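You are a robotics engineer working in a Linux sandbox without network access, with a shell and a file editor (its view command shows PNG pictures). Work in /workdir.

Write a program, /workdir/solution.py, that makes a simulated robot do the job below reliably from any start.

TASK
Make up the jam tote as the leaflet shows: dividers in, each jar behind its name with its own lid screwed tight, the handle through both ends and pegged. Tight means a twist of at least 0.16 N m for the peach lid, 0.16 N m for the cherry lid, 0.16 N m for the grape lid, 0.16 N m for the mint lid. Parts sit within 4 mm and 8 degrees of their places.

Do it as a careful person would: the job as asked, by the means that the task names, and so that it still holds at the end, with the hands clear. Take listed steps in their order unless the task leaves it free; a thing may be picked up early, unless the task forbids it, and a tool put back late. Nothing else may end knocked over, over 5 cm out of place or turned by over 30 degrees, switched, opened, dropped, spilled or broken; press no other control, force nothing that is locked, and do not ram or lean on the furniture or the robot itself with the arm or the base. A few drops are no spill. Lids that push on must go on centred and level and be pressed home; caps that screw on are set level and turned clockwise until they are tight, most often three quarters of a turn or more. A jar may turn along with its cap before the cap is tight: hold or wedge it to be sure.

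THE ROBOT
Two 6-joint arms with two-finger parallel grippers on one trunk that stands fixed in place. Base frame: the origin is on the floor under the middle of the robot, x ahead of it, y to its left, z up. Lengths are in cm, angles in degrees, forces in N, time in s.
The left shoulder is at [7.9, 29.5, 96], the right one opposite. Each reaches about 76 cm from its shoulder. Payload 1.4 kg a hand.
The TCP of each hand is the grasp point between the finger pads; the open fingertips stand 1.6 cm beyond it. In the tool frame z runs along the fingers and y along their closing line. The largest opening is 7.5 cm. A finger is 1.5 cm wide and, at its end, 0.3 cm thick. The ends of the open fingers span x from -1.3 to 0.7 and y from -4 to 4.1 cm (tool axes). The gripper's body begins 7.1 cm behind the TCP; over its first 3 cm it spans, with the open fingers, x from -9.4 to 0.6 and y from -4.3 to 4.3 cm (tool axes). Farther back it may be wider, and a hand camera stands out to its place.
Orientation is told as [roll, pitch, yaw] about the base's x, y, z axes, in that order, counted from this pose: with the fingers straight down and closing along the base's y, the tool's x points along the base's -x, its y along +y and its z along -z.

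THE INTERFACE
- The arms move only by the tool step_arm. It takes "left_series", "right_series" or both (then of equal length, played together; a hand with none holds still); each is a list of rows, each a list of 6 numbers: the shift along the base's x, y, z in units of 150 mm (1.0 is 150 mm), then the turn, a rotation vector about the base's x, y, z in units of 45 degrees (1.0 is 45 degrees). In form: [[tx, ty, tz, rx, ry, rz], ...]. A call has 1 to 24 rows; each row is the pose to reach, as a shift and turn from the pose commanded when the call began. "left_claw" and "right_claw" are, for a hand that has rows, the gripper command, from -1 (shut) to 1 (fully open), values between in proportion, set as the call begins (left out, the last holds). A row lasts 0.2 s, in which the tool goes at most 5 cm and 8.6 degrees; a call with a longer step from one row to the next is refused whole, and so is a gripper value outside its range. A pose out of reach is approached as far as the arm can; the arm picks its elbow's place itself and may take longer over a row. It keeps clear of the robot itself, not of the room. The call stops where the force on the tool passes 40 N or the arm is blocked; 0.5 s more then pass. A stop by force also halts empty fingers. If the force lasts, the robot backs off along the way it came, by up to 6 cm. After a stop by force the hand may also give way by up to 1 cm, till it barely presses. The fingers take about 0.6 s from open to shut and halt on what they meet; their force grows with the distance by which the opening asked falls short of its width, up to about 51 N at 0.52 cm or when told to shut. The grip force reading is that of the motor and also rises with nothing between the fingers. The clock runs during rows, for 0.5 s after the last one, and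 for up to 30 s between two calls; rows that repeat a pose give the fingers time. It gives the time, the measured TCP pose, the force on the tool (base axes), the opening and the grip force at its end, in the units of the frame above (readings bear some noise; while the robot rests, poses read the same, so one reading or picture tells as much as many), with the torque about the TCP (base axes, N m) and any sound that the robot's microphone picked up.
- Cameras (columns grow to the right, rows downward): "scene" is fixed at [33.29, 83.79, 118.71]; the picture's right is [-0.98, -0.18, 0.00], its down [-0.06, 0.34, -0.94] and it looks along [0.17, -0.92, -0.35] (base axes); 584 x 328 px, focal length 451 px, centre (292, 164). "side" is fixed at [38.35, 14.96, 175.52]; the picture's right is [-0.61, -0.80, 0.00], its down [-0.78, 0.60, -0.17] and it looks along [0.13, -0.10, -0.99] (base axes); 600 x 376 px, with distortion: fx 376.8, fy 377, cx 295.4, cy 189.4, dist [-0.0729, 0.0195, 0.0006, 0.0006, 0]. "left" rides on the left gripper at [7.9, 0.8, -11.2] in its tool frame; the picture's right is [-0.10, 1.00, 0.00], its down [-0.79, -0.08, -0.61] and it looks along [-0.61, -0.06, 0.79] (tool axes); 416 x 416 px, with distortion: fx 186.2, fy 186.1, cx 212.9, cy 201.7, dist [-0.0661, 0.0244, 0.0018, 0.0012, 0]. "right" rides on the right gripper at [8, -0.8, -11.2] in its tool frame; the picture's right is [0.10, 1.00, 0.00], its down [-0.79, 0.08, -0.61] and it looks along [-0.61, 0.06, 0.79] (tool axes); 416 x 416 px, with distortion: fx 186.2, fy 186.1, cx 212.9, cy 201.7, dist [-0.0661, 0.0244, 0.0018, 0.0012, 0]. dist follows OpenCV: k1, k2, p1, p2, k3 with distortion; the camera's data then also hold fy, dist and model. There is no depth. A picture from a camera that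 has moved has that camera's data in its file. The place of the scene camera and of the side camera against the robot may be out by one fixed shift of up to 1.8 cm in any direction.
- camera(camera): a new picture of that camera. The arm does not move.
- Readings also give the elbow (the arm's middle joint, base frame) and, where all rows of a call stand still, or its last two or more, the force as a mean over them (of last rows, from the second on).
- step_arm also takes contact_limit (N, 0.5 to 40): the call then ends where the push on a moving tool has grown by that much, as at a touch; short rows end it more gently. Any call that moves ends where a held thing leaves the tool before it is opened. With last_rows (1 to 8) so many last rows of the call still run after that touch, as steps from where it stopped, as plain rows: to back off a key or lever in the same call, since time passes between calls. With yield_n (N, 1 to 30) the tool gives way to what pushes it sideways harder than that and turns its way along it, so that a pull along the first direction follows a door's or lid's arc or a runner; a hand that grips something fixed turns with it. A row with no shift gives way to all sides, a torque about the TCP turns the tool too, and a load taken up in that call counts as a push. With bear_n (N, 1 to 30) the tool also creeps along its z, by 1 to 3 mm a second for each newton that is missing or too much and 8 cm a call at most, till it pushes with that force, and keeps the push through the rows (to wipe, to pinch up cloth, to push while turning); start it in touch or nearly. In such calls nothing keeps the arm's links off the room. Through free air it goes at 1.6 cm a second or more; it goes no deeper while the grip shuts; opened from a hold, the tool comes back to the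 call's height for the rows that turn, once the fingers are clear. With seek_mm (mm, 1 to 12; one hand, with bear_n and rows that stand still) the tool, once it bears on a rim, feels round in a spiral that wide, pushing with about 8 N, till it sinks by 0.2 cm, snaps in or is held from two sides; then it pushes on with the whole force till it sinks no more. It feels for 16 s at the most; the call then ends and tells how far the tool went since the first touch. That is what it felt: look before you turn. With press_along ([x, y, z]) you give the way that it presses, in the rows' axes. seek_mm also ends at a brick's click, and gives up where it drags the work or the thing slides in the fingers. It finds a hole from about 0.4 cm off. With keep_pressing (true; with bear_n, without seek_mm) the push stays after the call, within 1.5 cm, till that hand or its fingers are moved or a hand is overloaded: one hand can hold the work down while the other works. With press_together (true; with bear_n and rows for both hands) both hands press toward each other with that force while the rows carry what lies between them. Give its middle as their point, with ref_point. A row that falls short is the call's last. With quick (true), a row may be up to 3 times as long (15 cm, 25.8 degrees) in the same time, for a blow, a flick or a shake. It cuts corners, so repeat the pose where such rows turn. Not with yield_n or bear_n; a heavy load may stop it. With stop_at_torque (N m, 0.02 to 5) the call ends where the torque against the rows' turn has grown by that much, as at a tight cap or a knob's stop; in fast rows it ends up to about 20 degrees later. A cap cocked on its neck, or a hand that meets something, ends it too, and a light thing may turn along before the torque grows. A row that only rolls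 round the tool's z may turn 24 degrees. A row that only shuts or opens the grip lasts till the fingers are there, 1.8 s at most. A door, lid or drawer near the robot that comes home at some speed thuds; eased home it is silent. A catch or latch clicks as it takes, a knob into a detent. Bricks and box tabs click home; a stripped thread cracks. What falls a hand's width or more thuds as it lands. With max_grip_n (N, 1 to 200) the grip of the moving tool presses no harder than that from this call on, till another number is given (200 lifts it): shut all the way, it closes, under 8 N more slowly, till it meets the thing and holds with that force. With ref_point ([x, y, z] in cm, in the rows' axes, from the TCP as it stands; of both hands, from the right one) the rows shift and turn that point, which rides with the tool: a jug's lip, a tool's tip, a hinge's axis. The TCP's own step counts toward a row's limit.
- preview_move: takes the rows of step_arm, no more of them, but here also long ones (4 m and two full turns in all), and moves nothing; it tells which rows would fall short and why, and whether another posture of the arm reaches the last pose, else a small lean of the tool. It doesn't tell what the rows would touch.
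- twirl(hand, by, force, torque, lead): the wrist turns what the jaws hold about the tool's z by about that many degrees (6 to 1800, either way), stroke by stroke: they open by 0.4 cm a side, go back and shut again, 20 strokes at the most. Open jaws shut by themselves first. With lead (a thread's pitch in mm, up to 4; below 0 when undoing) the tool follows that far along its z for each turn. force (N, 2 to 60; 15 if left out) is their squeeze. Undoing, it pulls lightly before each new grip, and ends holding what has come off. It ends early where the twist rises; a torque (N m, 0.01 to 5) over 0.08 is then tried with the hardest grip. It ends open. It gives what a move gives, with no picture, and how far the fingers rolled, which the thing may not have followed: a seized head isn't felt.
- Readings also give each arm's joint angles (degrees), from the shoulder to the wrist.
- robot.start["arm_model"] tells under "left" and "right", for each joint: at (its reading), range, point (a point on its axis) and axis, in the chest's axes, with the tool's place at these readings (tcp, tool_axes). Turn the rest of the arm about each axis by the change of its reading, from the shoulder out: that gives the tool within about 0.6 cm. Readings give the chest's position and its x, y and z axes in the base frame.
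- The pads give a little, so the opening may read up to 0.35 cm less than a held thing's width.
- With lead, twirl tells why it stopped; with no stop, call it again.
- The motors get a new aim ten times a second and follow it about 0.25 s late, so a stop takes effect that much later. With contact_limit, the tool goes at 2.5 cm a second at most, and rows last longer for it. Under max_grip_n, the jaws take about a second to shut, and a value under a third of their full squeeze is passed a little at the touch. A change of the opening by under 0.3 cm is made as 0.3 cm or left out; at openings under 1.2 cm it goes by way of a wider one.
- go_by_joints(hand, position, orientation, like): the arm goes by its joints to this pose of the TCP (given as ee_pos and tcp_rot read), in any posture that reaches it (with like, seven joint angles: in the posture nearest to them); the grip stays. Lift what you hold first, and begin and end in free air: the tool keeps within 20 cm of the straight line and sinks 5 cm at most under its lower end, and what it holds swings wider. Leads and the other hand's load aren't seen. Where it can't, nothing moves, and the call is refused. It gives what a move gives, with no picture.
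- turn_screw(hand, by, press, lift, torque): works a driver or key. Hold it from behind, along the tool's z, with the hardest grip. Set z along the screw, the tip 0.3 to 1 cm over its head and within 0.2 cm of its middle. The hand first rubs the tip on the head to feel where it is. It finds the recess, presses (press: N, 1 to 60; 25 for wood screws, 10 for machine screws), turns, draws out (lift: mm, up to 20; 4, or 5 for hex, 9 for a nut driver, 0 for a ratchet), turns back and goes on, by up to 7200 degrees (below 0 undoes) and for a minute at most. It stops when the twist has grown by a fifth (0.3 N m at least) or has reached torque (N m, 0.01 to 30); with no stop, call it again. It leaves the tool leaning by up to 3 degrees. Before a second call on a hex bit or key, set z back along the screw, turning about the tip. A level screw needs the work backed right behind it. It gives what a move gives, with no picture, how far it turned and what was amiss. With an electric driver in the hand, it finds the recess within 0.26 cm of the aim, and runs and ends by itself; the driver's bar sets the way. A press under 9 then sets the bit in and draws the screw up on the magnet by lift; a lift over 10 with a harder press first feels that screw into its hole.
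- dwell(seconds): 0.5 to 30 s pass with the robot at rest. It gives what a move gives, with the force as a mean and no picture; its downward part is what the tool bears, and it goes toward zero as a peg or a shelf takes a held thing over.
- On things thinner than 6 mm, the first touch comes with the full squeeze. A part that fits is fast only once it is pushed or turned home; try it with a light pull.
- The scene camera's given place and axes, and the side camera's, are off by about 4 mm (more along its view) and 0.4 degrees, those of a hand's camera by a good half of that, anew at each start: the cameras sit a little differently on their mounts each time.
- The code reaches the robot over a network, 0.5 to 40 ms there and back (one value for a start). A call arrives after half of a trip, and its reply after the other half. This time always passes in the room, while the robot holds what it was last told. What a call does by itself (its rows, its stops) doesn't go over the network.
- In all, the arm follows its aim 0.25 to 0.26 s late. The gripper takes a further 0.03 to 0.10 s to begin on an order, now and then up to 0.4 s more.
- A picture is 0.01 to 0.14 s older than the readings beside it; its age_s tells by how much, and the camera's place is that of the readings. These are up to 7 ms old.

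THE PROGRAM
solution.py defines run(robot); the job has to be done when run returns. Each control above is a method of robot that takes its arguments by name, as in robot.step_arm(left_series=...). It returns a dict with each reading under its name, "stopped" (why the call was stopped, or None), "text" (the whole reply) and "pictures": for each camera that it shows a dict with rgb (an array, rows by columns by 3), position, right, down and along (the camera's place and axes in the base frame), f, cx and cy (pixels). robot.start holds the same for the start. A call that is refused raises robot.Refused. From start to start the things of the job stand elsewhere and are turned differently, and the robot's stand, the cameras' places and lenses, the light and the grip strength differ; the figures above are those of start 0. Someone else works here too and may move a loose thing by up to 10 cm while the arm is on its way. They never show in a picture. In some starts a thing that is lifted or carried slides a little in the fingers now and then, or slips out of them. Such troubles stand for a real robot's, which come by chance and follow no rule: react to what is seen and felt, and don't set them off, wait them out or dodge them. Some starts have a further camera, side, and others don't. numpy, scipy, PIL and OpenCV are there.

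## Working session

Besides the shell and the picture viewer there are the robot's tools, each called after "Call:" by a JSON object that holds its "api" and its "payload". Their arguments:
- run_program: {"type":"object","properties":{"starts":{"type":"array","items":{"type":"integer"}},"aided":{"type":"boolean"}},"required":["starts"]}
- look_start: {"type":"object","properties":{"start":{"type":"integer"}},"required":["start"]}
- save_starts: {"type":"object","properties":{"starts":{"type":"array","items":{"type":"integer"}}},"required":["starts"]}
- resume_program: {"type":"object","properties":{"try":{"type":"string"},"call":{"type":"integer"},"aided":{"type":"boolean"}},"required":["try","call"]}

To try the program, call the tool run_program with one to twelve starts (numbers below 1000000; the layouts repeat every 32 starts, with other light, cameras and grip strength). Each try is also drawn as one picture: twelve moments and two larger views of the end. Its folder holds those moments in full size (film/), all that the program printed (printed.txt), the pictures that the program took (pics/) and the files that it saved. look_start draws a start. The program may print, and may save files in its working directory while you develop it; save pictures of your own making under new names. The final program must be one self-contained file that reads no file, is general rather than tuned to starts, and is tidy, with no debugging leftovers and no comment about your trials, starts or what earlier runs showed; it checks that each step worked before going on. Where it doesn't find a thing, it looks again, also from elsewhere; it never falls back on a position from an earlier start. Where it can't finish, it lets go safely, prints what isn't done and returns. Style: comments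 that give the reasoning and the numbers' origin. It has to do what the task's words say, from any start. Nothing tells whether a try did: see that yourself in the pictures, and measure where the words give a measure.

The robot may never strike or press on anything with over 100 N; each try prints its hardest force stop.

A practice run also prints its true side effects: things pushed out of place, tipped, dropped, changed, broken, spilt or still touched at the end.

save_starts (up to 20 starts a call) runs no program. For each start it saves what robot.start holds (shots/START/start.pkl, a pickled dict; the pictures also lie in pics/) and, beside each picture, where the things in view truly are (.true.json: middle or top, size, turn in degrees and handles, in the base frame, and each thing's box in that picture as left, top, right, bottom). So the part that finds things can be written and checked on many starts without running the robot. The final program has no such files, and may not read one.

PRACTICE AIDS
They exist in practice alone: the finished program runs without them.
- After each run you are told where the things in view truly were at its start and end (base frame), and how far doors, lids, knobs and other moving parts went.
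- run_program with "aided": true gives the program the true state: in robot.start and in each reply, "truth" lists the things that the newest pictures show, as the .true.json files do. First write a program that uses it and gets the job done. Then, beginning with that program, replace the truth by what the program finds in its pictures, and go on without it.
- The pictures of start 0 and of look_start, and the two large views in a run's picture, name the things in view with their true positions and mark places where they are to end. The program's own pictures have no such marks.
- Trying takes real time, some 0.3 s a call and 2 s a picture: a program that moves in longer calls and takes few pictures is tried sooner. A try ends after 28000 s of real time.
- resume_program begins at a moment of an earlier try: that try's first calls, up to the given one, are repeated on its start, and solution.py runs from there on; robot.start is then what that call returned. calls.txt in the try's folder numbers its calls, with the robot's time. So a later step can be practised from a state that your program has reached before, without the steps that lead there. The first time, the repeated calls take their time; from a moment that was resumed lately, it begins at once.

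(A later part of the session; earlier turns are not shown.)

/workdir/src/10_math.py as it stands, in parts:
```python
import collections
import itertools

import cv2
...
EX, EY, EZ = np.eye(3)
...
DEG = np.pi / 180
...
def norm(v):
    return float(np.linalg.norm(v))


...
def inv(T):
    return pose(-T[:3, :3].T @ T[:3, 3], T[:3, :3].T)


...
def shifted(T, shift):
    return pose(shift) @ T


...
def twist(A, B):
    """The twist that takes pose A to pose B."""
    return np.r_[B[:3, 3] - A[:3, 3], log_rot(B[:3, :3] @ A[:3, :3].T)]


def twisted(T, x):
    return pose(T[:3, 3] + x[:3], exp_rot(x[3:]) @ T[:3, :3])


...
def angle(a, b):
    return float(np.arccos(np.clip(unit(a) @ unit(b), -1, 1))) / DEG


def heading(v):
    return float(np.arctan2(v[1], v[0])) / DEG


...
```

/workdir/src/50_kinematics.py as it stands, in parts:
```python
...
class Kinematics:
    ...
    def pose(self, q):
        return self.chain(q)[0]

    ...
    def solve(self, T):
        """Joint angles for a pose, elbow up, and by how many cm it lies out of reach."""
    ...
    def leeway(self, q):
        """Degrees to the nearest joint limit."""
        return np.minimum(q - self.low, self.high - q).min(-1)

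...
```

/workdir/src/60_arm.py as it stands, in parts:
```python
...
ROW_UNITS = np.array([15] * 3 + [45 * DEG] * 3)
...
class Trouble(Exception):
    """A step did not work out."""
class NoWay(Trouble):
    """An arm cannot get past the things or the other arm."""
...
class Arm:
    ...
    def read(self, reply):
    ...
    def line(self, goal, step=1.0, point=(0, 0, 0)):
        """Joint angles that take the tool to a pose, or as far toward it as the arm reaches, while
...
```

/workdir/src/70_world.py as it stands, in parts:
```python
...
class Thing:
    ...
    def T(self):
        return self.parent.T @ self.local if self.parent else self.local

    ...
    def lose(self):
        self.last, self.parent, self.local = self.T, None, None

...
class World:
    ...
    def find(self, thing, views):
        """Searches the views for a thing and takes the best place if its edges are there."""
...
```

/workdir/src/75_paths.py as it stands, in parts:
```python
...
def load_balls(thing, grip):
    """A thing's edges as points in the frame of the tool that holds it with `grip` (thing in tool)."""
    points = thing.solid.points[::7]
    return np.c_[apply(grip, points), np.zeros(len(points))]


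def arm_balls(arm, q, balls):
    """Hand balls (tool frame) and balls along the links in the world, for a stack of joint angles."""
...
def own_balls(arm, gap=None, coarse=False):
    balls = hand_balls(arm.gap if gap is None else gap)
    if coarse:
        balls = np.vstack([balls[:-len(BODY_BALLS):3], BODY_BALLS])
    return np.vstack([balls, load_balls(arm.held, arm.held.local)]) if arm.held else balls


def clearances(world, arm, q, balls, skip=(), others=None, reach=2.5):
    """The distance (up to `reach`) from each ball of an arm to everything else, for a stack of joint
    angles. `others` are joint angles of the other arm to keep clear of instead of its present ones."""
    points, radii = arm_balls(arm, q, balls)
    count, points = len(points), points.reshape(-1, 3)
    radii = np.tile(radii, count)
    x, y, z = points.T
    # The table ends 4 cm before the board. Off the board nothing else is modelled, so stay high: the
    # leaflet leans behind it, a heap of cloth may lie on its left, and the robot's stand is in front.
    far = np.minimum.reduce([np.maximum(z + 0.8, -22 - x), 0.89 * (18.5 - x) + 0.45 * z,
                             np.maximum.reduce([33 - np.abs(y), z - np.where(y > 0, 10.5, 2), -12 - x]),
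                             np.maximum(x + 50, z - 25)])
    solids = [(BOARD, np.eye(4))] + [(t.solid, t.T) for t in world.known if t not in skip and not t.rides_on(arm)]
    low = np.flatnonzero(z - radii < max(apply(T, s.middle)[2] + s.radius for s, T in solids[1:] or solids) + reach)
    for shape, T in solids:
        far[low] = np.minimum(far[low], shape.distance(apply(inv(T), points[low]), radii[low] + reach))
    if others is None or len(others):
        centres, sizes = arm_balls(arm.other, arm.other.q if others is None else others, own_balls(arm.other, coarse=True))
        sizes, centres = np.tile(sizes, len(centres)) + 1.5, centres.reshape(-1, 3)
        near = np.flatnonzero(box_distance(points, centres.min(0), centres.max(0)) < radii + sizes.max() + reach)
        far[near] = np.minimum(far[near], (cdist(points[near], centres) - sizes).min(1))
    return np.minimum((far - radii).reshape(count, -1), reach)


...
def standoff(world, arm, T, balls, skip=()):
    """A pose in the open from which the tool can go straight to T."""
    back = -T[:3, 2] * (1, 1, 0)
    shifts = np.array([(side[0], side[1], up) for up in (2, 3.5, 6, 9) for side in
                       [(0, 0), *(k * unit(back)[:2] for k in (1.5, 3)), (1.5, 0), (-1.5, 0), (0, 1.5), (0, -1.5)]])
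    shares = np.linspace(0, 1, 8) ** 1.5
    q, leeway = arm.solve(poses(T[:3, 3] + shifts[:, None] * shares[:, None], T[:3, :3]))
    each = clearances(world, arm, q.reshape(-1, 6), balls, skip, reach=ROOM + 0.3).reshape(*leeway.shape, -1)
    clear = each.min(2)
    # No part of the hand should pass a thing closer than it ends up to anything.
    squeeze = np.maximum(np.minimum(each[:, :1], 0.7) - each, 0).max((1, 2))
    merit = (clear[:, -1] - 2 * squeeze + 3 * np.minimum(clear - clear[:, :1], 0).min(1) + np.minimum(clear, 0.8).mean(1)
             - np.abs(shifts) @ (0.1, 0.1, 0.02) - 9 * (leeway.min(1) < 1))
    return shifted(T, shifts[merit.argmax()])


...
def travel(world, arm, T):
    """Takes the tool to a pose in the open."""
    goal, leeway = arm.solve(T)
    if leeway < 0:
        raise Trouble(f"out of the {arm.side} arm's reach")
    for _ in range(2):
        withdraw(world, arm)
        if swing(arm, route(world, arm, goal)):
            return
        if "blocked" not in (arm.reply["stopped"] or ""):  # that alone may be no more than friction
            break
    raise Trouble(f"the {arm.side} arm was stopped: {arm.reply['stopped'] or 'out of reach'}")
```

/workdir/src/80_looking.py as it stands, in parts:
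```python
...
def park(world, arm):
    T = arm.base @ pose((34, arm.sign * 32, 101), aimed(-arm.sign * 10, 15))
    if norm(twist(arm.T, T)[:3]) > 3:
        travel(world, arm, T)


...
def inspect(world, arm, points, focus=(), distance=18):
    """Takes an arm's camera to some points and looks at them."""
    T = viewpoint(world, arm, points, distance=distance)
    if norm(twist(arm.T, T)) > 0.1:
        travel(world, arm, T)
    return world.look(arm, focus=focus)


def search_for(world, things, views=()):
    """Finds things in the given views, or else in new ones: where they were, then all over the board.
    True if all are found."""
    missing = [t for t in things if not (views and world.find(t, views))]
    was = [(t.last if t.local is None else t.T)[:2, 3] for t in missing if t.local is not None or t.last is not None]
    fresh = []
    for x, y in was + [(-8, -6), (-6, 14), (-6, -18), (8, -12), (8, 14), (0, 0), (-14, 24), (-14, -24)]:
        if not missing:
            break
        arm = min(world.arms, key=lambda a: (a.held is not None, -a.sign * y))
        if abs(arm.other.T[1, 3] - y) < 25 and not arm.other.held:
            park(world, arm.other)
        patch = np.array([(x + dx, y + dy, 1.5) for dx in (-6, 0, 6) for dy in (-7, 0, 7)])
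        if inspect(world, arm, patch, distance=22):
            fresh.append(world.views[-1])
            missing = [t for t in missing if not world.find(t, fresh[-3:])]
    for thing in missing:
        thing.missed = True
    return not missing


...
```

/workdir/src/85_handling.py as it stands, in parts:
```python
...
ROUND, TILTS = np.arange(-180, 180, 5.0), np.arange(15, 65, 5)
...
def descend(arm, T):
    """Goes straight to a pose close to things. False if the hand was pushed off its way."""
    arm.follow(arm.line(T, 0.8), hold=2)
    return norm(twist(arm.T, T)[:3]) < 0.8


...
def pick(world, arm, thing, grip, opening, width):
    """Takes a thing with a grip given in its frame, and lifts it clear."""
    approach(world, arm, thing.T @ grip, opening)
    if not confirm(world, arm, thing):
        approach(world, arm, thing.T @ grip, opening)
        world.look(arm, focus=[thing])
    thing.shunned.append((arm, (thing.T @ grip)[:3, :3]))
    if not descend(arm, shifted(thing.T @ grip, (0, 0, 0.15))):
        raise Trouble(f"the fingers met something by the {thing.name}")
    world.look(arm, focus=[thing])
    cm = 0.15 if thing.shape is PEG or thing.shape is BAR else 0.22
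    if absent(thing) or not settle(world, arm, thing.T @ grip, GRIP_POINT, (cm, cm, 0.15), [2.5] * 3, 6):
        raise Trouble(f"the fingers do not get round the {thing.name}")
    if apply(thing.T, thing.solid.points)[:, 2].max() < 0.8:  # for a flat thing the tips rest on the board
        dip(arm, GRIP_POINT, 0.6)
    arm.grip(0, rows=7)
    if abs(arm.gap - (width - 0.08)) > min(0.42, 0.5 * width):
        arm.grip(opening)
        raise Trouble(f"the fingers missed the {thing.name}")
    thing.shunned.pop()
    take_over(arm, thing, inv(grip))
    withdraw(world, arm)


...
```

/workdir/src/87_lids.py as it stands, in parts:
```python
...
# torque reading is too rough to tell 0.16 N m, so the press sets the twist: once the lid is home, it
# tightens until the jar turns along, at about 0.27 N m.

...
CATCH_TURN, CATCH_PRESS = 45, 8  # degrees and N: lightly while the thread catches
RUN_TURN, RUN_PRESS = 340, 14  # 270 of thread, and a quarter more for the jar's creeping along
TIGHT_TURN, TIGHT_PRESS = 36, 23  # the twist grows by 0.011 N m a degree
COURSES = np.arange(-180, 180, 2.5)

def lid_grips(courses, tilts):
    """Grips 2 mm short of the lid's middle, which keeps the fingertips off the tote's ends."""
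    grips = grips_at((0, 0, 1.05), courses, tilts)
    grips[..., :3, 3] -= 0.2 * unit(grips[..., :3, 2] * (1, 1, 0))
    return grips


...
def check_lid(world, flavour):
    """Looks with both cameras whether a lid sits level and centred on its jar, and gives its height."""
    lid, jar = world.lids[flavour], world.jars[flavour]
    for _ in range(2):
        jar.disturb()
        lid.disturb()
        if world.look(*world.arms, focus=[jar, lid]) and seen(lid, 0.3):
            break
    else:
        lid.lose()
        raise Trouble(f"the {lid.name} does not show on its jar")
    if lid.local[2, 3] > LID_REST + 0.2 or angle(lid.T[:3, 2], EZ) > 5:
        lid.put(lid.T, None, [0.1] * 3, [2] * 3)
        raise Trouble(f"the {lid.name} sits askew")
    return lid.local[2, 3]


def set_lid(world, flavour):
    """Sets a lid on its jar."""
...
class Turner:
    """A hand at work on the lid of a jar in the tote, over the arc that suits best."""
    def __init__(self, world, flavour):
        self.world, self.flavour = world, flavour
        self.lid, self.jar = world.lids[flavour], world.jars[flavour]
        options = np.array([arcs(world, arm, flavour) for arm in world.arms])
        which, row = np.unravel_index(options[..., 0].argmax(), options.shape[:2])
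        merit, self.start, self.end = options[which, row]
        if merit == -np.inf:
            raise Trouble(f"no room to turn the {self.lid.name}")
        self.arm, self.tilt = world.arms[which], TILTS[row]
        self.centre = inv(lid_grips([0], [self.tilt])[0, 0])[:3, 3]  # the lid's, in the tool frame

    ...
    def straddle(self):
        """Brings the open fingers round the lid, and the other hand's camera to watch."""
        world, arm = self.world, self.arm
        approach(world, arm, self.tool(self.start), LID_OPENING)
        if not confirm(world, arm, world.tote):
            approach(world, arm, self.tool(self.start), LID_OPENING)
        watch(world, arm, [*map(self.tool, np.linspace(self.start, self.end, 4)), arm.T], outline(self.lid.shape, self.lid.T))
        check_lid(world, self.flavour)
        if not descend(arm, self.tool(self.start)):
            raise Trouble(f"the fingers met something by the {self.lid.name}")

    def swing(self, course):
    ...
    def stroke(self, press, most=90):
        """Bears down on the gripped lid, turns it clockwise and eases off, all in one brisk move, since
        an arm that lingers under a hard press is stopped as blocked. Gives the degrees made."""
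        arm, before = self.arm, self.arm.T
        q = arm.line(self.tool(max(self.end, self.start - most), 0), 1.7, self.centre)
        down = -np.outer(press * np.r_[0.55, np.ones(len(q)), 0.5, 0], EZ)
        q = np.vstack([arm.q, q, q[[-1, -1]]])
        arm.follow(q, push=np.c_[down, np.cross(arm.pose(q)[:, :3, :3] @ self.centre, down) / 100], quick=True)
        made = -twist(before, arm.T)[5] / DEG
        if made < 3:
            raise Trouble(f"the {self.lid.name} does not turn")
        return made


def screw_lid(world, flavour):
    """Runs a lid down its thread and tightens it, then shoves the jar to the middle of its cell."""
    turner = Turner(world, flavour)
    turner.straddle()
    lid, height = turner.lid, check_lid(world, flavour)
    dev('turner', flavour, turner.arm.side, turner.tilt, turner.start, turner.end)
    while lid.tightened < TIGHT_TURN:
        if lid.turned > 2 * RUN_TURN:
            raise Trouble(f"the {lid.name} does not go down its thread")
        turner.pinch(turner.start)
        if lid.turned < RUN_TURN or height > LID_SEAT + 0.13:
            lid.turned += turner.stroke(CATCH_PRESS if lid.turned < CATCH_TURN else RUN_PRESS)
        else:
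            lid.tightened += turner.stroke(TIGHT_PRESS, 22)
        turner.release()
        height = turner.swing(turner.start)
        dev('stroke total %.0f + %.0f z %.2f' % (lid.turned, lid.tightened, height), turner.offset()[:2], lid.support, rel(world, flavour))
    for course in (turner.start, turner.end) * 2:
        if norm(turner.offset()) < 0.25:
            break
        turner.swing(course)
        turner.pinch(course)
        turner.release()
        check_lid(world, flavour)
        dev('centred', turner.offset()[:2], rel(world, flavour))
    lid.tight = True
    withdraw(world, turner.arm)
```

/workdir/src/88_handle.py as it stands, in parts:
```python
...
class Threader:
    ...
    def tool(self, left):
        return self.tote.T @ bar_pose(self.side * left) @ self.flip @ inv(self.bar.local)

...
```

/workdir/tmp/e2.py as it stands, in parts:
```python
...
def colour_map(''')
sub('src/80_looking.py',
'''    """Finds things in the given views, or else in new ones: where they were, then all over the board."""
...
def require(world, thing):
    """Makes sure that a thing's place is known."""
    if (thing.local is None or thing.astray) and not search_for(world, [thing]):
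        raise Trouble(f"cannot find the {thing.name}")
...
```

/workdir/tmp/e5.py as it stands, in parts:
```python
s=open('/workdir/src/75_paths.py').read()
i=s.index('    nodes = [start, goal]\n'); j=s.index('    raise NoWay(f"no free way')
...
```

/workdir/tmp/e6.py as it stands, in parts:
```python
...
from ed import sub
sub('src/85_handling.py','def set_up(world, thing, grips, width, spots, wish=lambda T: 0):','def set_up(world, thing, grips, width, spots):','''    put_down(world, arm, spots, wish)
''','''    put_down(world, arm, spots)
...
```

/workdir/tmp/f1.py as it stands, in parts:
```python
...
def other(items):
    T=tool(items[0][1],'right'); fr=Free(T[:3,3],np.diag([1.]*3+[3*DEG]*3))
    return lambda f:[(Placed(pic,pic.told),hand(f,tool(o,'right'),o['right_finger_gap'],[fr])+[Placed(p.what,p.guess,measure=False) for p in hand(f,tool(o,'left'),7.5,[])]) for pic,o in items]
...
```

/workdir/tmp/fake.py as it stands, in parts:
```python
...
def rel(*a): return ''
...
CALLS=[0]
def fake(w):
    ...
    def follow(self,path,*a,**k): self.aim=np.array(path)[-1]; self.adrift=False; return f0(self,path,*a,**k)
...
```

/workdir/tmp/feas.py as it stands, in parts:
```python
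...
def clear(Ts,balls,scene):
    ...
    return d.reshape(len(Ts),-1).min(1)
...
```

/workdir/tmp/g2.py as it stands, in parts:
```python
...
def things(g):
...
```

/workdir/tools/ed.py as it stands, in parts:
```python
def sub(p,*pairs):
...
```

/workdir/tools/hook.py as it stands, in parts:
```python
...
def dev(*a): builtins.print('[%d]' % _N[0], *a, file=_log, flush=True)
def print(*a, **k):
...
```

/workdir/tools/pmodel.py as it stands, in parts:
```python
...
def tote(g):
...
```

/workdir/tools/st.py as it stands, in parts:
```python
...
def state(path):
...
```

```bash
cd /workdir
cat > tools/lidx.py <<'E'
import sys,re,glob
for f in sorted(glob.glob('/workdir/runs/%s_start*/dev.txt'%sys.argv[1])):
    rows=[]
    for l in open(f):
        m=re.match(r'\[(\d+)\] X0 (\w+) (\w+) (\d+) (\S+) (\S+) REL (\S+)',l)
        if m: cur=dict(h=' '.join(m.groups()[1:6]),last=float(m[7]),tot=0,r=[]); rows.append(cur)
        m=re.match(r'\[(\d+)\] X (\d+) (\d+) (\S+) (\d) REL (\S+) .*\(\[(\S+), (\S+), \S+\], (\S+)\)',l)
        if m:
            cur['tot']-=(float(m[6])-cur['last']+180)%360-180; cur['last']=float(m[6])
            cur['r'].append('%s/%s%s:%d'%(m[2],m[3],'S' if m[5]=='1' else '',cur['tot'])); cur.setdefault('t',[]).append((m[7],m[8],m[9]))
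    for c in rows: print(f.split('/')[-2][4:],c['h'],*c['r'][-14:], '| tote',*[' '.join(t)+';' for t in (c.get('t',[])[-6:][:1]+c.get('t',[])[-3:][:1]+c.get('t',[])[-1:])])
E
python3 tools/lidx.py 038; sed -n '/STATE put-the-grape/,$p' runs/038_start1/dev.txt | cut -c1-240 | head -30
```

```text
start0 peach right 50 70.0 47.5 12/0:203 4/0:222 4/0:235 4/0:243 4/0:245 9/0:248 9/0:247 14/0:255 14/0:255 14/6:254 14/6:255 14/6:255 17/8:255 17/8:254 | tote 55.8 6.1 -90.0; 55.8 6.4 -90.0; 55.8 6.5 -90.0;
start0 mint left 45 -50.0 -75.0 12/0:191 12/0:215 4/0:234 4/0:244 4/0:246 9/0:252 9/0:252 14/0:256 14/0:257 14/6:262 14/6:262 14/6:262 17/8:270 17/8:270 | tote 55.8 6.5 -90.0; 55.9 6.4 -90.0; 55.9 6.4 -90.0;
start10 peach right 45 75.0 50.0 12/0:180 12/0:204 4/0:226 4/0:243 4/0:247 9/0:250 9/0:251 14/0:258 14/0:257 14/6:257 14/6:257 14/6:258 17/8:257 17/8:258 | tote 55.8 -9.1 -90.0; 55.8 -8.8 -90.0; 55.8 -8.8 -90.0;
start10 mint right 45 -50.0 -67.5 4/0:210 4/0:223 4/0:238 4/0:245 4/0:246 9/0:252 9/0:251 14/0:258 14/0:258 14/6:258 14/6:259 14/6:259 17/8:261 17/8:262 | tote 55.5 -8.8 -92.0; 55.6 -8.8 -92.0; 55.6 -8.9 -92.0;
start3 mint left 50 -50.0 -75.0 12/0:71 12/0:96 12/0:120 12/0:145 12/0:170 12/0:195 12/0:220 4/0:240 4/0:244 4/0:244 9/0:249 9/0:249 14/0:258 14/0:258 | tote 55.9 6.0 -90.0; 55.9 6.0 -90.0; 55.9 6.0 -90.0;
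start3 mint left 50 -55.0 -80.0 12/0:0 12/0:0 12/0:0 12/0:1 12/0:0 12/0:0 4/0:0 4/0:1 4/0:0 4/0:1 9/0:1 9/0:1 14/0:0 14/0:1 | tote 57.2 6.2 -97.0; 57.2 6.1 -97.0; 57.2 6.1 -97.0;
start3 mint left 55 -60.0 -82.5 12/0:2 4/0:2 4/0:2 4/0:2 4/0:2 9/0:2 9/0:2 14/0:2 14/0:2 14/6:2 14/6:2 14/6:2 17/8:4 17/8:9 | tote 58.4 6.2 -102.0; 59.3 6.1 -107.0; 60.3 6.0 -111.0;
start3 grape left 60 -50.0 -82.5 12/0:192 12/0:224 4/0:243 4/0:245 4/0:246 9/0:253 9/0:253 14/0:261 14/0:261 14/6:262 14/6:263 14/6:263 17/8:265 17/8:270 | tote 60.3 5.9 -111.0; 60.3 5.9 -111.0; 60.3 5.9 -111.0;
[125] STATE put-the-grape-jar-behind-its-name
[127] travel calls 1 0.0s right at [-11.45 -22.7    5.06] course -5 tilt 60 q [ 10. -64. 136. -39.  14.   6.] err [0.11 0.02 0.11]
[128] look True 0.3s r 0.83/814 [-0.03 -0.03  0.  ] | mint lid 0.82/70 [-0.1  -0.02  0.   -0.02  0.08  0.  ]
[130] look True 0.2s r 0.77/483 [ 0.01 -0.    0.03] | mint lid 0.86/46 [ 0.04 -0.01 -0.01 -0.   -0.08 -0.  ]
[132] settle calls 2 0.0s (True, array([-0.03, -0.05, -0.03,  0.34,  0.42, -0.14]))
[134] pick calls 9 0.6s right mint lid gap 4.43
[135] travel calls 1 0.1s left at [-22.2  36.8  26.2] course -10 tilt 15 q [  6. -93.  85.  83.   3.  14.] err [ 0.11 -0.26  0.04]
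[137] travel calls 2 0.4s right at [ -0.46 -11.67  16.94] course 85 tilt 60 q [  3. -38.  41.  77. -57. -77.] err [-0.02  0.17  0.13]
[138] look True 0.3s r 0.85/785 [-0.07 -0.01  0.02] | tote 0.79/255 [ 0.02 -0.   -0.   -0.    0.   -0.19] | mint jar 0.00/0 [-0.01 -0.   -0.   -0.    0.   -0.19] | mint lid 0.82/44 [-0.07 -0.02 -0.02  0.13 -0.22  0.03]
[140] travel calls 2 0.0s left at [-8.41 -3.35  7.38] course -134 tilt 18 q [-44. -33.  42.  64.   9.  88.] err [-0.14  0.28 -0.13]
[143] look True 3.1s r 0.74/523 [ 0.12 -0.04  0.15] l 0.72/520 [-0.1  -0.01 -0.04] | tote 0.00/0 [0. 0. 0. 0. 0. 0.] | mint jar 0.00/0 [0. 0. 0. 0. 0. 0.] | mint lid 0.46/75 [  0.02   0.02   0.52 -22.76  -2.33  -3.06]
[143] set_in TROUBLE the tote was moved
[143] PRINT Trouble (set the mint lid on): the tote was moved
[143] STATE trouble
[143] TRUTH divider [56.6, 1.3, 77.7] yaw -90.0 tilt 15; divider [56.6, -9.2, 77.7] yaw -89.0 tilt 15; peach jam jar [61.0, 18.5, 77.4] yaw -90.0 tilt 0; cherry jam jar [43.7, 17.3, 77.4] yaw -106.0 tilt 0; grape jam jar [56.9, -6.4, 78.7] 
[145] travel calls 1 0.0s left at [-6.11  2.79  9.58] course -78 tilt 40 q [-28. -40.  54.  51.  33.  38.] err [-0.09 -0.19  0.01]
[146] look True 1.1s l 0.57/1218 [-0.07  0.06 -0.03] | tote 0.44/692 [ 0.86 -0.78  0.02 -0.23  4.61  0.02]
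[146] recover calls 3 1.4s 
[147] travel calls 1 0.1s left at [ 0.23 21.15  8.62] course -75 tilt 21 q [-15. -42.  56.  57.  11.  58.] err [ 0.07  0.05 -0.07]
[148] look True 0.2s l 0.81/637 [ 0.   -0.03  0.06]
[149] TEXT ['left hand out of reach, approached as far as the arm can: row 20 (row 20: the arm would meet the other arm; short by 0.7 cm and 1.0 degrees)']
[149] travel TROUBLE the left arm was stopped: out of reach
[149] PRINT Trouble (set the mint lid on): the left arm was stopped: out of reach
[149] STATE trouble
[149] TRUTH divider [56.6, 1.5, 77.7] yaw -90.0 tilt 14; divider [56.6, -9.1, 77.7] yaw -89.0 tilt 14; peach jam jar [61.0, 18.5, 77.4] yaw -90.0 tilt 0; cherry jam jar [43.7, 17.3, 77.4] yaw -106.0 tilt 0; grape jam jar [56.9, -6.3, 78.7] 
[152] travel calls 2 0.1s left at [ 1.88  4.54 12.52] course -55 tilt 34 q [-32. -35.  39.  51.  -2.  26.] err [-0.04 -0.07  0.01]
[153] look True 1.0s l 0.56/1455 [-0.01 -0.    0.07] | tote 0.40/834 [ 0.09  0.64 -0.02 -2.3   2.45 -0.73]
[153] recover calls 4 1.4s 
[154] look True 0.2s l 0.56/1469 [0.01 0.01 0.01]
[155] travel calls 1 0.1s left at [-11.5   -6.15   9.21] course -15 tilt 45 q [-55. -40.  58.  39. -34. -27.] err [0.09 0.21 0.13]
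```

```bash
cd /workdir; cat > tmp/t5.py <<'E'
exec(open('/workdir/tools/st.py').read())
for path,f in (('/workdir/runs/034_start100/state_*screw-the-mint*','mint'),('/workdir/runs/034_start100/state_*screw-the-peach*','peach'),('/workdir/runs/034_start100/state_*screw-the-grape*','grape')):
    w=state(path); t=Turner(w,f); arm=t.arm
    if f=='mint': t.arm=arm=w.left; t.tilt=55; t.start=-47.5; t.end=-70; t.centre=inv(lid_grips([0],[55])[0,0])[:3,3]
    arm.q=arm.solve(t.tool(t.start))[0]; arm.command=arm.kin.pose(arm.q); arm.adrift=False
    class R:
        Refused=KeyError
        def step_arm(s,**k):
            rows=np.array(k[arm.side+'_series'])*ROW_UNITS
            for r in rows: print('  ',r[:3].round(1),(r[3:]/DEG).round(),arm.kin.solve(twisted(arm.command,r))[0].round())
            raise StopIteration
    arm.robot=R(); print(f,arm.side,t.tilt,arm.q.round())
    try: t.stroke(23,22)
    except StopIteration: pass
E
OMP_NUM_THREADS=1 python3 tmp/t5.py; grep -h STOPPED runs/034*/dev.txt | grep left | sed 's/.*row \([0-9]*\).*/\1/' | sort | uniq -c
```

```text
mint left 55 [-39. -32.  58.   7.   6.   5.]
   [-3.   2.9 -5.6] [ 8.  9. -0.] [-39. -31.  61.  14.   6.   6.]
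   [ -6.6   6.2 -10.3] [15. 18. -0.] [-39. -29.  63.  21.   6.   6.]
   [ -6.6   6.2 -10.3] [15. 18. -0.] [-39. -29.  63.  21.   6.   6.]
   [-10.1   9.2 -15.4] [21. 26. -2.] [-38. -24.  63.  28.   7.   8.]
   [-14.1  12.5 -19.5] [27. 35. -4.] [-38. -19.  63.  34.   9.   9.]
   [-13.6  12.2 -19.4] [26. 35. -9.] [-36. -18.  61.  35.  14.  14.]
   [-13.   11.9 -19.2] [ 24.  35. -14.] [-35. -17.  58.  38.  18.  19.]
   [-12.4  11.6 -19.1] [ 22.  35. -18.] [-34. -15.  55.  40.  21.  22.]
   [-12.3  11.5 -19.1] [ 22.  35. -19.] [-34. -15.  54.  40.  22.  23.]
   [ -5.    5.5 -11.6] [ 11.  18. -20.] [-34. -20.  50.  29.  25.  23.]
   [ 0.6  0.6 -1.4] [  1.   0. -23.] [-34. -26.  46.  19.  28.  23.]
   [ 0.6  0.6 -1.4] [  1.   0. -23.] [-34. -26.  46.  19.  28.  23.]
peach right 45 [ 27. -31.  47.  39. -34. -41.]
   [-4.4 -3.2 -5.8] [-11.  11.  -3.] [ 27. -28.  49.  48. -28. -40.]
   [-4.4 -3.2 -5.8] [-11.  11.  -3.] [ 27. -28.  49.  48. -28. -40.]
   [-10.5  -7.3 -12.5] [-22.  22.  -8.] [ 28. -25.  58.  49. -22. -35.]
   [-11.3  -7.5 -12.7] [-23.  23. -14.] [ 29. -27.  63.  45. -19. -28.]
   [-12.   -7.6 -12.9] [-24.  23. -19.] [ 30. -29.  66.  42. -16. -23.]
   [-12.4  -7.7 -13. ] [-25.  23. -23.] [ 31. -29.  68.  41. -14. -19.]
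   [-12.5  -7.7 -13. ] [-25.  23. -24.] [ 31. -30.  69.  40. -13. -18.]
   [-5.7 -3.  -6.7] [-12.  11. -23.] [ 31. -35.  65.  31. -15. -18.]
   [-0.1  1.   1.9] [  1.  -1. -22.] [ 31. -40.  62.  21. -17. -18.]
   [-0.1  1.   1.9] [  1.  -1. -22.] [ 31. -40.  62.  21. -17. -18.]
grape left 55 [-46. -33.  58.  18. -37. -29.]
   [-5.2  3.  -7.1] [10. 14. -2.] [-46. -30.  60.  30. -33. -30.]
   [-5.2  3.  -7.1] [10. 14. -2.] [-46. -30.  60.  30. -33. -30.]
   [-11.5   9.  -14.8] [19. 31. -9.] [-44. -27.  69.  33. -24. -24.]
   [-12.    9.8 -15.1] [ 19.  33. -15.] [-43. -29.  73.  29. -20. -18.]
   [-12.4  10.4 -15.4] [ 18.  34. -20.] [-42. -30.  76.  27. -16. -14.]
   [-12.7  10.7 -15.6] [ 18.  35. -23.] [-41. -31.  78.  26. -13. -10.]
   [-12.7  10.8 -15.6] [ 18.  36. -24.] [-40. -31.  78.  25. -12.  -9.]
   [-5.1  5.  -8.2] [  9.  16. -24.] [-40. -36.  75.  13. -14.  -9.]
   [1.  0.5 2.1] [ -0.  -3. -23.] [-40. -41.  71.   1. -15.  -9.]
   [1.  0.5 2.1] [ -0.  -3. -23.] [-40. -41.  71.   1. -15.  -9.]
      6 6
      8 7
     25 8
```

```bash
cd /workdir; grep -E "^\[(13[5-9]|14[0-1])\]" runs/038_start1/moves.txt | cut -c1-300; python3 tools/mont.py tmp/a.png 1 2 0 runs/038_start1/look0138.jpg runs/038_start1/look0143.jpg 2>&1 | tail -2; cat tools/mont.py
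```

```text
[135] l q [  6.  -92.7  85.2  82.6   2.7  13.7] asked [ 41.97 -49.61  17.45  73.5    0.92  13.28] first [ 0.79 -2.01  0.32  1.73  0.64  0.46] miss [ 0.11 -0.05  0.19  0.02 -0.71  0.07] j - xyz miss [-0.11  0.25 -0.07] F [2.6 0.  1.4]
[137] r q [  3.3 -38.   41.1  76.6 -56.8 -77.4] asked [ -7.14  20.2  -95.36 121.81 -72.52 -83.28] first [-0.05 -1.5  -3.08  6.52 -2.85 -3.31] miss [-0.06 -0.32  0.6  -0.5   0.65  0.09] j - xyz miss [ 0.02 -0.19 -0.13] F [-4.3  1.2 -0.8]
[140] l q [-44.1 -33.1  42.4  63.5   9.5  88.4] asked [-50.01  59.36 -42.23 -19.05   6.62  74.7 ] first [-2.13  2.53 -1.8  -0.81  0.28  3.18] miss [-0.07  0.28 -0.71 -0.04  0.14 -0.02] j - xyz miss [ 0.14 -0.28  0.12] F [-2.1  1.9  0.2]
[141] r q [  4.2 -37.2  50.5  52.9 -58.7 -69.8] asked [  3.61   4.94  11.97 -22.5    0.53   7.06] first [ 0.24  0.07  1.24 -1.68  0.03  0.47] miss [-2.62 -4.24 -2.31 -1.33 -2.28  0.63] j - xyz miss [ 2.68 -1.72  5.61] F [-1.9 -8.4 14.1]
       ~~~^^^
IndexError: tuple index out of range
import sys
from PIL import Image, ImageDraw
# mont.py out scale cols crop(l,t,r,b|-) files...
out,sc,cols,crop=sys.argv[1],float(sys.argv[2]),int(sys.argv[3]),sys.argv[4]; F=sys.argv[5:]
ims=[]
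for f in F:
    im=Image.open(f).convert('RGB')
    if crop!='-': im=im.crop(tuple(map(int,crop.split(','))))
    im=im.resize((int(im.width*sc),int(im.height*sc)),Image.BICUBIC); ImageDraw.Draw(im).text((3,3),f.split('/')[-1],fill=(255,255,0)); ims.append(im)
w=max(i.width for i in ims); h=max(i.height for i in ims)
W=Image.new('RGB',(w*cols,h*((len(ims)+cols-1)//cols)))
for i,im in enumerate(ims): W.paste(im,((i%cols)*w,(i//cols)*h))
W.save(out)
```

```bash
cd /workdir; grep -B5 "does not show on its jar" runs/038_start3/dev.txt | cut -c1-260 | head -12; grep -E "^\[(149|156)\]" runs/038_start1/moves.txt | cut -c1-200; f=$(grep -B3 "does not show on its jar" runs/038_start3/dev.txt | grep "look True" | head -1 | sed 's/\[\([0-9]*\)\].*/\1/'); python3 tools/mont.py tmp/a.png 0.9 1 - runs/038_start3/look0$f.jpg runs/038_start1/look0143.jpg
```

```text
[251] look True 0.6s l 0.80/1218 [ 0.03  0.02 -0.03] r 0.87/1129 [-0.01  0.   -0.  ] | mint jar 0.00/0 [ 0.13  0.12  0.   -0.03  0.01  0.03] | mint lid 0.61/87 [ 0.14  0.13  0.   -0.07  0.02  0.03]
[251] X 14 0 24 0 REL 98.0 109.0 [56.1, -1.7, 78.0] 80.3 0 [([55.9, 6.0, 81.1], -90.0)]
[251] settle calls 0 0.0s (True, array([-0.06, -0.09, -0.02,  0.06,  0.07, -0.29]))
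[257] look True 1.8s l 0.57/535 [-0.02  0.02 -0.02] r 0.87/544 [ 0.   -0.    0.01] | mint jar 0.00/0 [0. 0. 0. 0. 0. 0.] | mint lid 0.00/0 [0. 0. 0. 0. 0. 0.]
[259] look True 2.1s l 0.56/533 [-0.   -0.01  0.01] r 0.87/544 [-0. -0.  0.] | mint jar 0.00/0 [0. 0. 0. 0. 0. 0.] | mint lid 0.00/0 [0. 0. 0. 0. 0. 0.]
[259] PRINT Trouble (screw the mint lid tight): the mint lid does not show on its jar
--
[385] look True 0.7s l 0.82/1288 [-0.01  0.03 -0.01] r 0.87/1066 [-0. -0. -0.] | mint jar 0.00/0 [ 0.02  0.01 -0.   -0.    0.01 -0.01] | mint lid 0.64/78 [ 0.08  0.04 -0.   -0.01  0.02 -0.01]
[385] X 14 0 24 0 REL 94.0 93.0 [56.3, -1.4, 78.0] 80.3 0 [([57.2, 6.1, 81.1], -97.0)]
[385] settle calls 0 0.0s (True, array([-0.03, -0.03,  0.02,  0.17, -0.04, -0.08]))
[391] look True 2.0s l 0.56/578 [ 0.01  0.01 -0.02] r 0.81/611 [0.   0.01 0.01] | mint jar 0.00/0 [0. 0. 0. 0. 0. 0.] | mint lid 0.00/0 [0. 0. 0. 0. 0. 0.]
[393] look True 2.1s l 0.56/585 [ 0.   -0.01  0.  ] r 0.82/610 [-0.  0. -0.] | mint jar 0.00/0 [0. 0. 0. 0. 0. 0.] | mint lid 0.00/0 [0. 0. 0. 0. 0. 0.]
[149] l q [-51.  -39.7  41.5  44.2   4.7  26.5] asked [-37.59   8.76 -17.87 -20.79  -5.77 -33.94] first [-1.88 -0.85 -0.47  0.1  -0.43 -1.68] miss [ 1.87 -6.21  3.38  7.57 -0.14  2.41] j - xyz miss [-
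```

View /workdir/tmp/a.png

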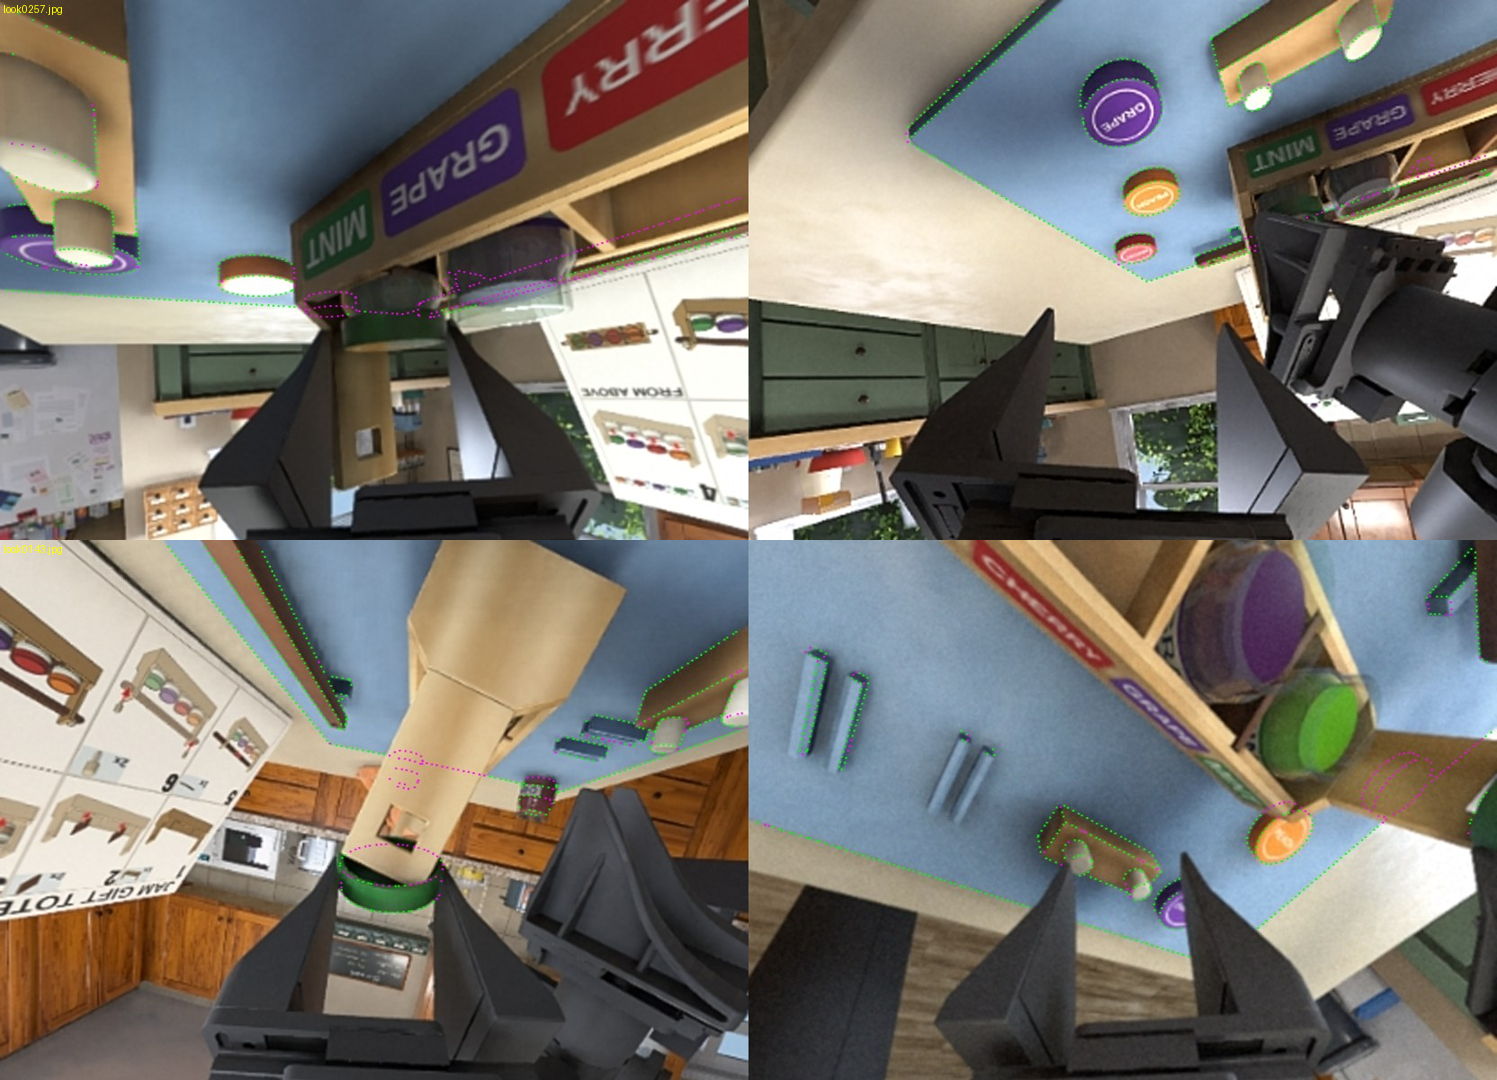

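```bash
cd /workdir
cat > tmp/t6.py <<'E'
exec(open('/workdir/tools/st.py').read())
import re
for n in (149,):
    w=state('/workdir/runs/038_start1/state_0%d*'%n); a=w.left
    P,r=arm_balls(a,a.q,own_balls(a,coarse=True)); Q,s=arm_balls(w.right,w.right.q,own_balls(w.right,coarse=True))
    d=cdist(P[0],Q[0])-r[:,None]-s; i,j=np.unravel_index(d.argmin(),d.shape); print(d.min(),i-len(r),j-len(s),P[0][i],Q[0][j], a.T[:3,3],w.right.T[:3,3])
    print(d[-14:,-14:].min(), d[-14:,:-14].min(), d[:-14,-14:].min())
E
python3 tmp/t6.py; grep -h "meet the other\|meet the\b" runs/03[3-8]*/dev.txt | cut -c1-200 | sed 's/^\[[0-9]*\]//' | sed 's/row [0-9]*//g' | sort | uniq -c | sort -rn | head -5
```

```text
3.428339973656566 -76 -69 [ -8.85 -13.04  24.53] [ -2.49 -13.53  23.82] [-10.5  -12.99  16.22] [ 2.21 -9.83 13.41]
5.830347625417342 10.76265555211941 5.600481365962907
      3  TEXT ['right hand out of reach, approached as far as the arm can:  (: the arm would meet the other arm; short by 0.1 cm and 4.0 degrees)']
      2  TEXT ['left hand out of reach, approached as far as the arm can:  (: the arm would meet the other arm; short by 1.6 cm and 1.0 degrees)']
      2  TEXT ['left hand out of reach, approached as far as the arm can:  (: the arm would meet the other arm; short by 0.7 cm and 1.0 degrees)']
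      1  TEXT ['right hand out of reach, approached as far as the arm can:  (: the arm would meet the other arm; short by 0.2 cm and 5.0 degrees)']
      1  TEXT ['right hand out of reach, approached as far as the arm can:  (: the arm would meet the other arm; short by 0.1 cm and 5.0 degrees)']
```

```bash
cd /workdir; cat > tmp/e7.py <<'E'
import sys; sys.path.insert(0,'/workdir/tools')
from ed import sub
sub('src/75_paths.py',
'''    """A thing's edges as points in the frame of the tool that holds it with `grip` (thing in tool)."""
    points = thing.solid.points[::7]
''','''    """Points on and in a thing, in the frame of the tool that holds it with `grip` (thing in tool)."""
    points, middle = thing.solid.points[::7], thing.solid.middle
    points = np.vstack([points, middle + (points[::3] - middle) * (0.5, 0.5, 1)])
''',
'''len(centres)) + 1.5,''','''len(centres)) + 2.0,''',
'''    shares = np.linspace(0, 1, 8) ** 1.5
''','''    shares = np.linspace(0, 1, 15) ** 1.2
''',
'''    merit = (clear[:, -1] - 2 * squeeze + 3 * np.minimum(clear - clear[:, :1], 0).min(1) + np.minimum(clear, 0.8).mean(1)
             - np.abs(shifts) @ (0.1, 0.1, 0.02) - 9 * (leeway.min(1) < 1))
''','''    merit = (clear[:, -1] - 2 * squeeze + 3 * np.minimum(clear - clear[:, :1], 0).min(1) + np.minimum(clear, 0.8).mean(1)
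             - np.abs(shifts) @ (0.1, 0.1, 0.02) - 9 * (leeway.min(1) < 1) - 9 * (clear.min(1) < min(clear[0, 0], 0) - 0.03))
''',
'''        if "blocked" not in (arm.reply["stopped"] or ""):  # that alone may be no more than friction
            break
    raise Trouble(f"the {arm.side} arm was stopped: {arm.reply['stopped'] or 'out of reach'}")
''','''        if not arm.reply["stopped"]:
            raise NoWay(f"the {arm.side} arm would meet the robot")
        if "blocked" not in arm.reply["stopped"]:  # that alone may be no more than friction
            break
    raise Trouble(f"the {arm.side} arm was stopped: {arm.reply['stopped']}")
''')
sub('src/80_looking.py',
'''        if abs(arm.other.T[1, 3] - y) < 25 and not arm.other.held:
            park(world, arm.other)
        patch = np.array([(x + dx, y + dy, 1.5) for dx in (-6, 0, 6) for dy in (-7, 0, 7)])
        if inspect(world, arm, patch, distance=22):
            fresh.append(world.views[-1])
            missing = [t for t in missing if not world.find(t, fresh[-3:])]
''','''        patch = np.array([(x + dx, y + dy, 1.5) for dx in (-6, 0, 6) for dy in (-7, 0, 7)])
        with contextlib.suppress(NoWay):
            if abs(arm.other.T[1, 3] - y) < 25 and not arm.other.held:
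                park(world, arm.other)
            if inspect(world, arm, patch, distance=22):
                fresh.append(world.views[-1])
                missing = [t for t in missing if not world.find(t, fresh[-3:])]
''')
sub('src/10_math.py','import collections\n','import collections\nimport contextlib\n')
sub('src/85_handling.py',
'''    """Goes straight to a pose close to things. False if the hand was pushed off its way."""
    arm.follow(arm.line(T, 0.8), hold=2)
    return norm(twist(arm.T, T)[:3]) < 0.8
''','''    """Goes straight to a pose close to things, in steps of at most 3 cm, on which the soft arm presses
    with no more than some newtons. If the hand is held up, it steps back."""
    start = arm.T
    way = twist(start, T)
    for share in np.linspace(0, 1, int(norm(way[:3]) / 3) + 2)[1:]:
        before, aim = arm.T, twisted(start, share * way)
        arm.follow(arm.line(aim, 0.8), hold=2)
        if norm(twist(arm.T, aim)[:3]) > 0.9:
            arm.follow(arm.line(before, 0.8), free=False)
            raise Trouble(f"the {arm.side} hand met something")
''',
'''    if not descend(arm, shifted(thing.T @ grip, (0, 0, 0.15))):
        raise Trouble(f"the fingers met something by the {thing.name}")
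''','''    descend(arm, shifted(thing.T @ grip, (0, 0, 0.15)))
''')
sub('src/87_lids.py',
'''        if not descend(arm, self.tool(self.start)):
            raise Trouble(f"the fingers met something by the {self.lid.name}")
''','''        descend(arm, self.tool(self.start))
''',
'''            break
    else:
        lid.lose()
''','''            break
        if world.tote.astray:
            raise Trouble("the tote was moved")
    else:
        lid.lose()
''',
'''        """Bears down on the gripped lid, turns it clockwise and eases off, all in one brisk move, since
        an arm that lingers under a hard press is stopped as blocked. Gives the degrees made."""
        arm, before = self.arm, self.arm.T
        q = arm.line(self.tool(max(self.end, self.start - most), 0), 1.7, self.centre)
        down = -np.outer(press * np.r_[0.55, np.ones(len(q)), 0.5, 0], EZ)
        q = np.vstack([arm.q, q, q[[-1, -1]]])
''','''        """Bears down on the gripped lid, turns it clockwise and eases off, all in one brisk move that
        turns from the start, since an arm that stands under a hard press is stopped as blocked.
        Gives the degrees made."""
        arm, before = self.arm, self.arm.T
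        end = max(self.end, self.start - most)
        way = twist(before @ pose(self.centre), self.tool(end, 0) @ pose(self.centre))
        shares = np.linspace(0, 1, max(7, int((self.start - end) / 6)))[1:]
        q = arm.solve(np.array([twisted(before @ pose(self.centre), u * way) @ pose(-self.centre) for u in np.r_[shares, 1, 1]]))[0]
        down = -np.outer(press * np.r_[0.4, 0.8, np.ones(len(shares) - 2), 0.5, 0], EZ)
''',
'''        made = -twist(before, arm.T)[5] / DEG
        if made < 3:
            raise Trouble(f"the {self.lid.name} does not turn")
        return made
''','''        self.strokes += 1
        if self.strokes > MOST_STROKES:
            raise Trouble(f"the {self.lid.name} does not turn")
        return 0 if arm.reply["stopped"] else -twist(before, arm.T)[5] / DEG
''',
'''        self.arm, self.tilt = world.arms[which], TILTS[row]
''','''        self.arm, self.tilt, self.strokes = world.arms[which], TILTS[row], 0
''',
'''RUN_TURN, RUN_PRESS = 340, 14  # 270 of thread, and a quarter more for the jar's creeping along
TIGHT_TURN, TIGHT_PRESS = 36, 23  # the twist grows by 0.011 N m a degree
''','''RUN_TURN, RUN_PRESS = 310, 14  # 240 of thread, 20 of tightening, and a fifth more for the jar's creeping along
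TIGHT_TURN, TIGHT_PRESS = 60, 24  # the twist grows by 0.01 N m a degree, and half of a stroke is at the full press
MOST_STROKES = 45
''','at about 0.27 N m','at about 0.3 N m',
'''            lid.tightened += turner.stroke(TIGHT_PRESS, 22)''','''            lid.tightened += turner.stroke(TIGHT_PRESS, 24)''',
'''    dev('turner', flavour, turner.arm.side, turner.tilt, turner.start, turner.end)''','''    dev('turner', flavour, turner.arm.side, turner.tilt, turner.start, turner.end, rel(world, flavour))''')
E
python3 tmp/e7.py; cat > tools/lids.py <<'E'
import sys,re,glob
for f in sorted(glob.glob('/workdir/runs/%s_start*/dev.txt'%sys.argv[1])):
    cur=None; out={}
    for l in open(f):
        m=re.match(r'\[(\d+)\] turner (\w+) (\w+) (\d+) (\S+) (\S+) REL (\S+)',l)
        if m: cur=out.setdefault(m[2],dict(h='',r=[],last=float(m[7]),tot=0,stop=0,c=0,off='')); cur['h']+=m[3][0]+m[4]+'/%d '%(float(m[5])-float(m[6]))
        m=re.match(r'\[(\d+)\] stroke total (\d+) \+ (\d+) z (\S+) .*REL (\S+) (\S+)',l)
        if m and cur: cur['tot']-=(float(m[5])-cur['last']+180)%360-180; cur['last']=float(m[5]); cur['r'].append((int(m[2]),int(m[3]),round(cur['tot'])))
        if 'STOPPED' in l and cur: cur['stop']+=1
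        if 'centred' in l and cur: cur['c']+=1
    print(f.split('/')[-2].split('start')[1],*['%s %sn%d s%d c%d %s>%s |'%(k[:2],v['h'],len(v['r']),v['stop'],v['c'],[x[2] for x in v['r'] if not x[1]][-2:],[x[2] for x in v['r'] if x[1]]) for k,v in out.items()])
E
cat > tmp/t7.py <<'E'
exec(open('/workdir/tmp/fake.py').read())
w=state('/workdir/runs/038_start1/state_0125*'); fake(w)
def check_lid(w,f): return 4.3
_s=standoff
def standoff(world,arm,T,balls,skip=()):
    t=time.time(); r=_s(world,arm,T,balls,skip); print('standoff',arm.side,(r-T)[:3,3],'c%.0f t%.0f'%(heading(T[:3,2]),angle(T[:3,2],-EZ)),'%.2fs'%(time.time()-t)); return r
def dev(*a): pass
set_lid(w,'mint'); screw_lid(w,'mint'); print(CALLS)
E
OMP_NUM_THREADS=1 python3 tmp/t7.py
```

```text
standoff right [0.  0.  3.5] c-5 t60 0.25s
standoff right [ 0.  -1.5  2. ] c85 t60 0.63sTraceback (most recent call last):
  File "/workdir/src/85_handling.py", line 112, in approach
    travel(world, arm, before)
    ~~~~~~^^^^^^^^^^^^^^^^^^^^
  File "/workdir/src/75_paths.py", line 152, in travel
    if swing(arm, route(world, arm, goal)):
                  ~~~~~^^^^^^^^^^^^^^^^^^
  File "/workdir/src/75_paths.py", line 119, in route
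    raise NoWay(f"no free way for the {arm.side} arm")
NoWay: no free way for the right arm

During handling of the above exception, another exception occurred:

Traceback (most recent call last):
  File "/workdir/tmp/t7.py", line 8, in <module>
    set_lid(w,'mint'); screw_lid(w,'mint'); print(CALLS)
    ~~~~~~~^^^^^^^^^^
  File "/workdir/src/87_lids.py", line 66, in set_lid
    arm = place(world, lid, lid_grips(ROUND, TILTS), 2 * LID_R, jar, pose((0, 0, LID_REST)), ROUND,
  File "/workdir/src/85_handling.py", line 375, in place
    approach(world, arm, tool)
    ~~~~~~~~^^^^^^^^^^^^^^^^^^
  File "/workdir/src/85_handling.py", line 115, in approach
    travel(world, arm, before)
    ~~~~~~^^^^^^^^^^^^^^^^^^^^
  File "/workdir/src/75_paths.py", line 152, in travel
    if swing(arm, route(world, arm, goal)):
                  ~~~~~^^^^^^^^^^^^^^^^^^
  File "/workdir/src/75_paths.py", line 119, in route
    raise NoWay(f"no free way for the {arm.side} arm")
NoWay: no free way for the right arm
```

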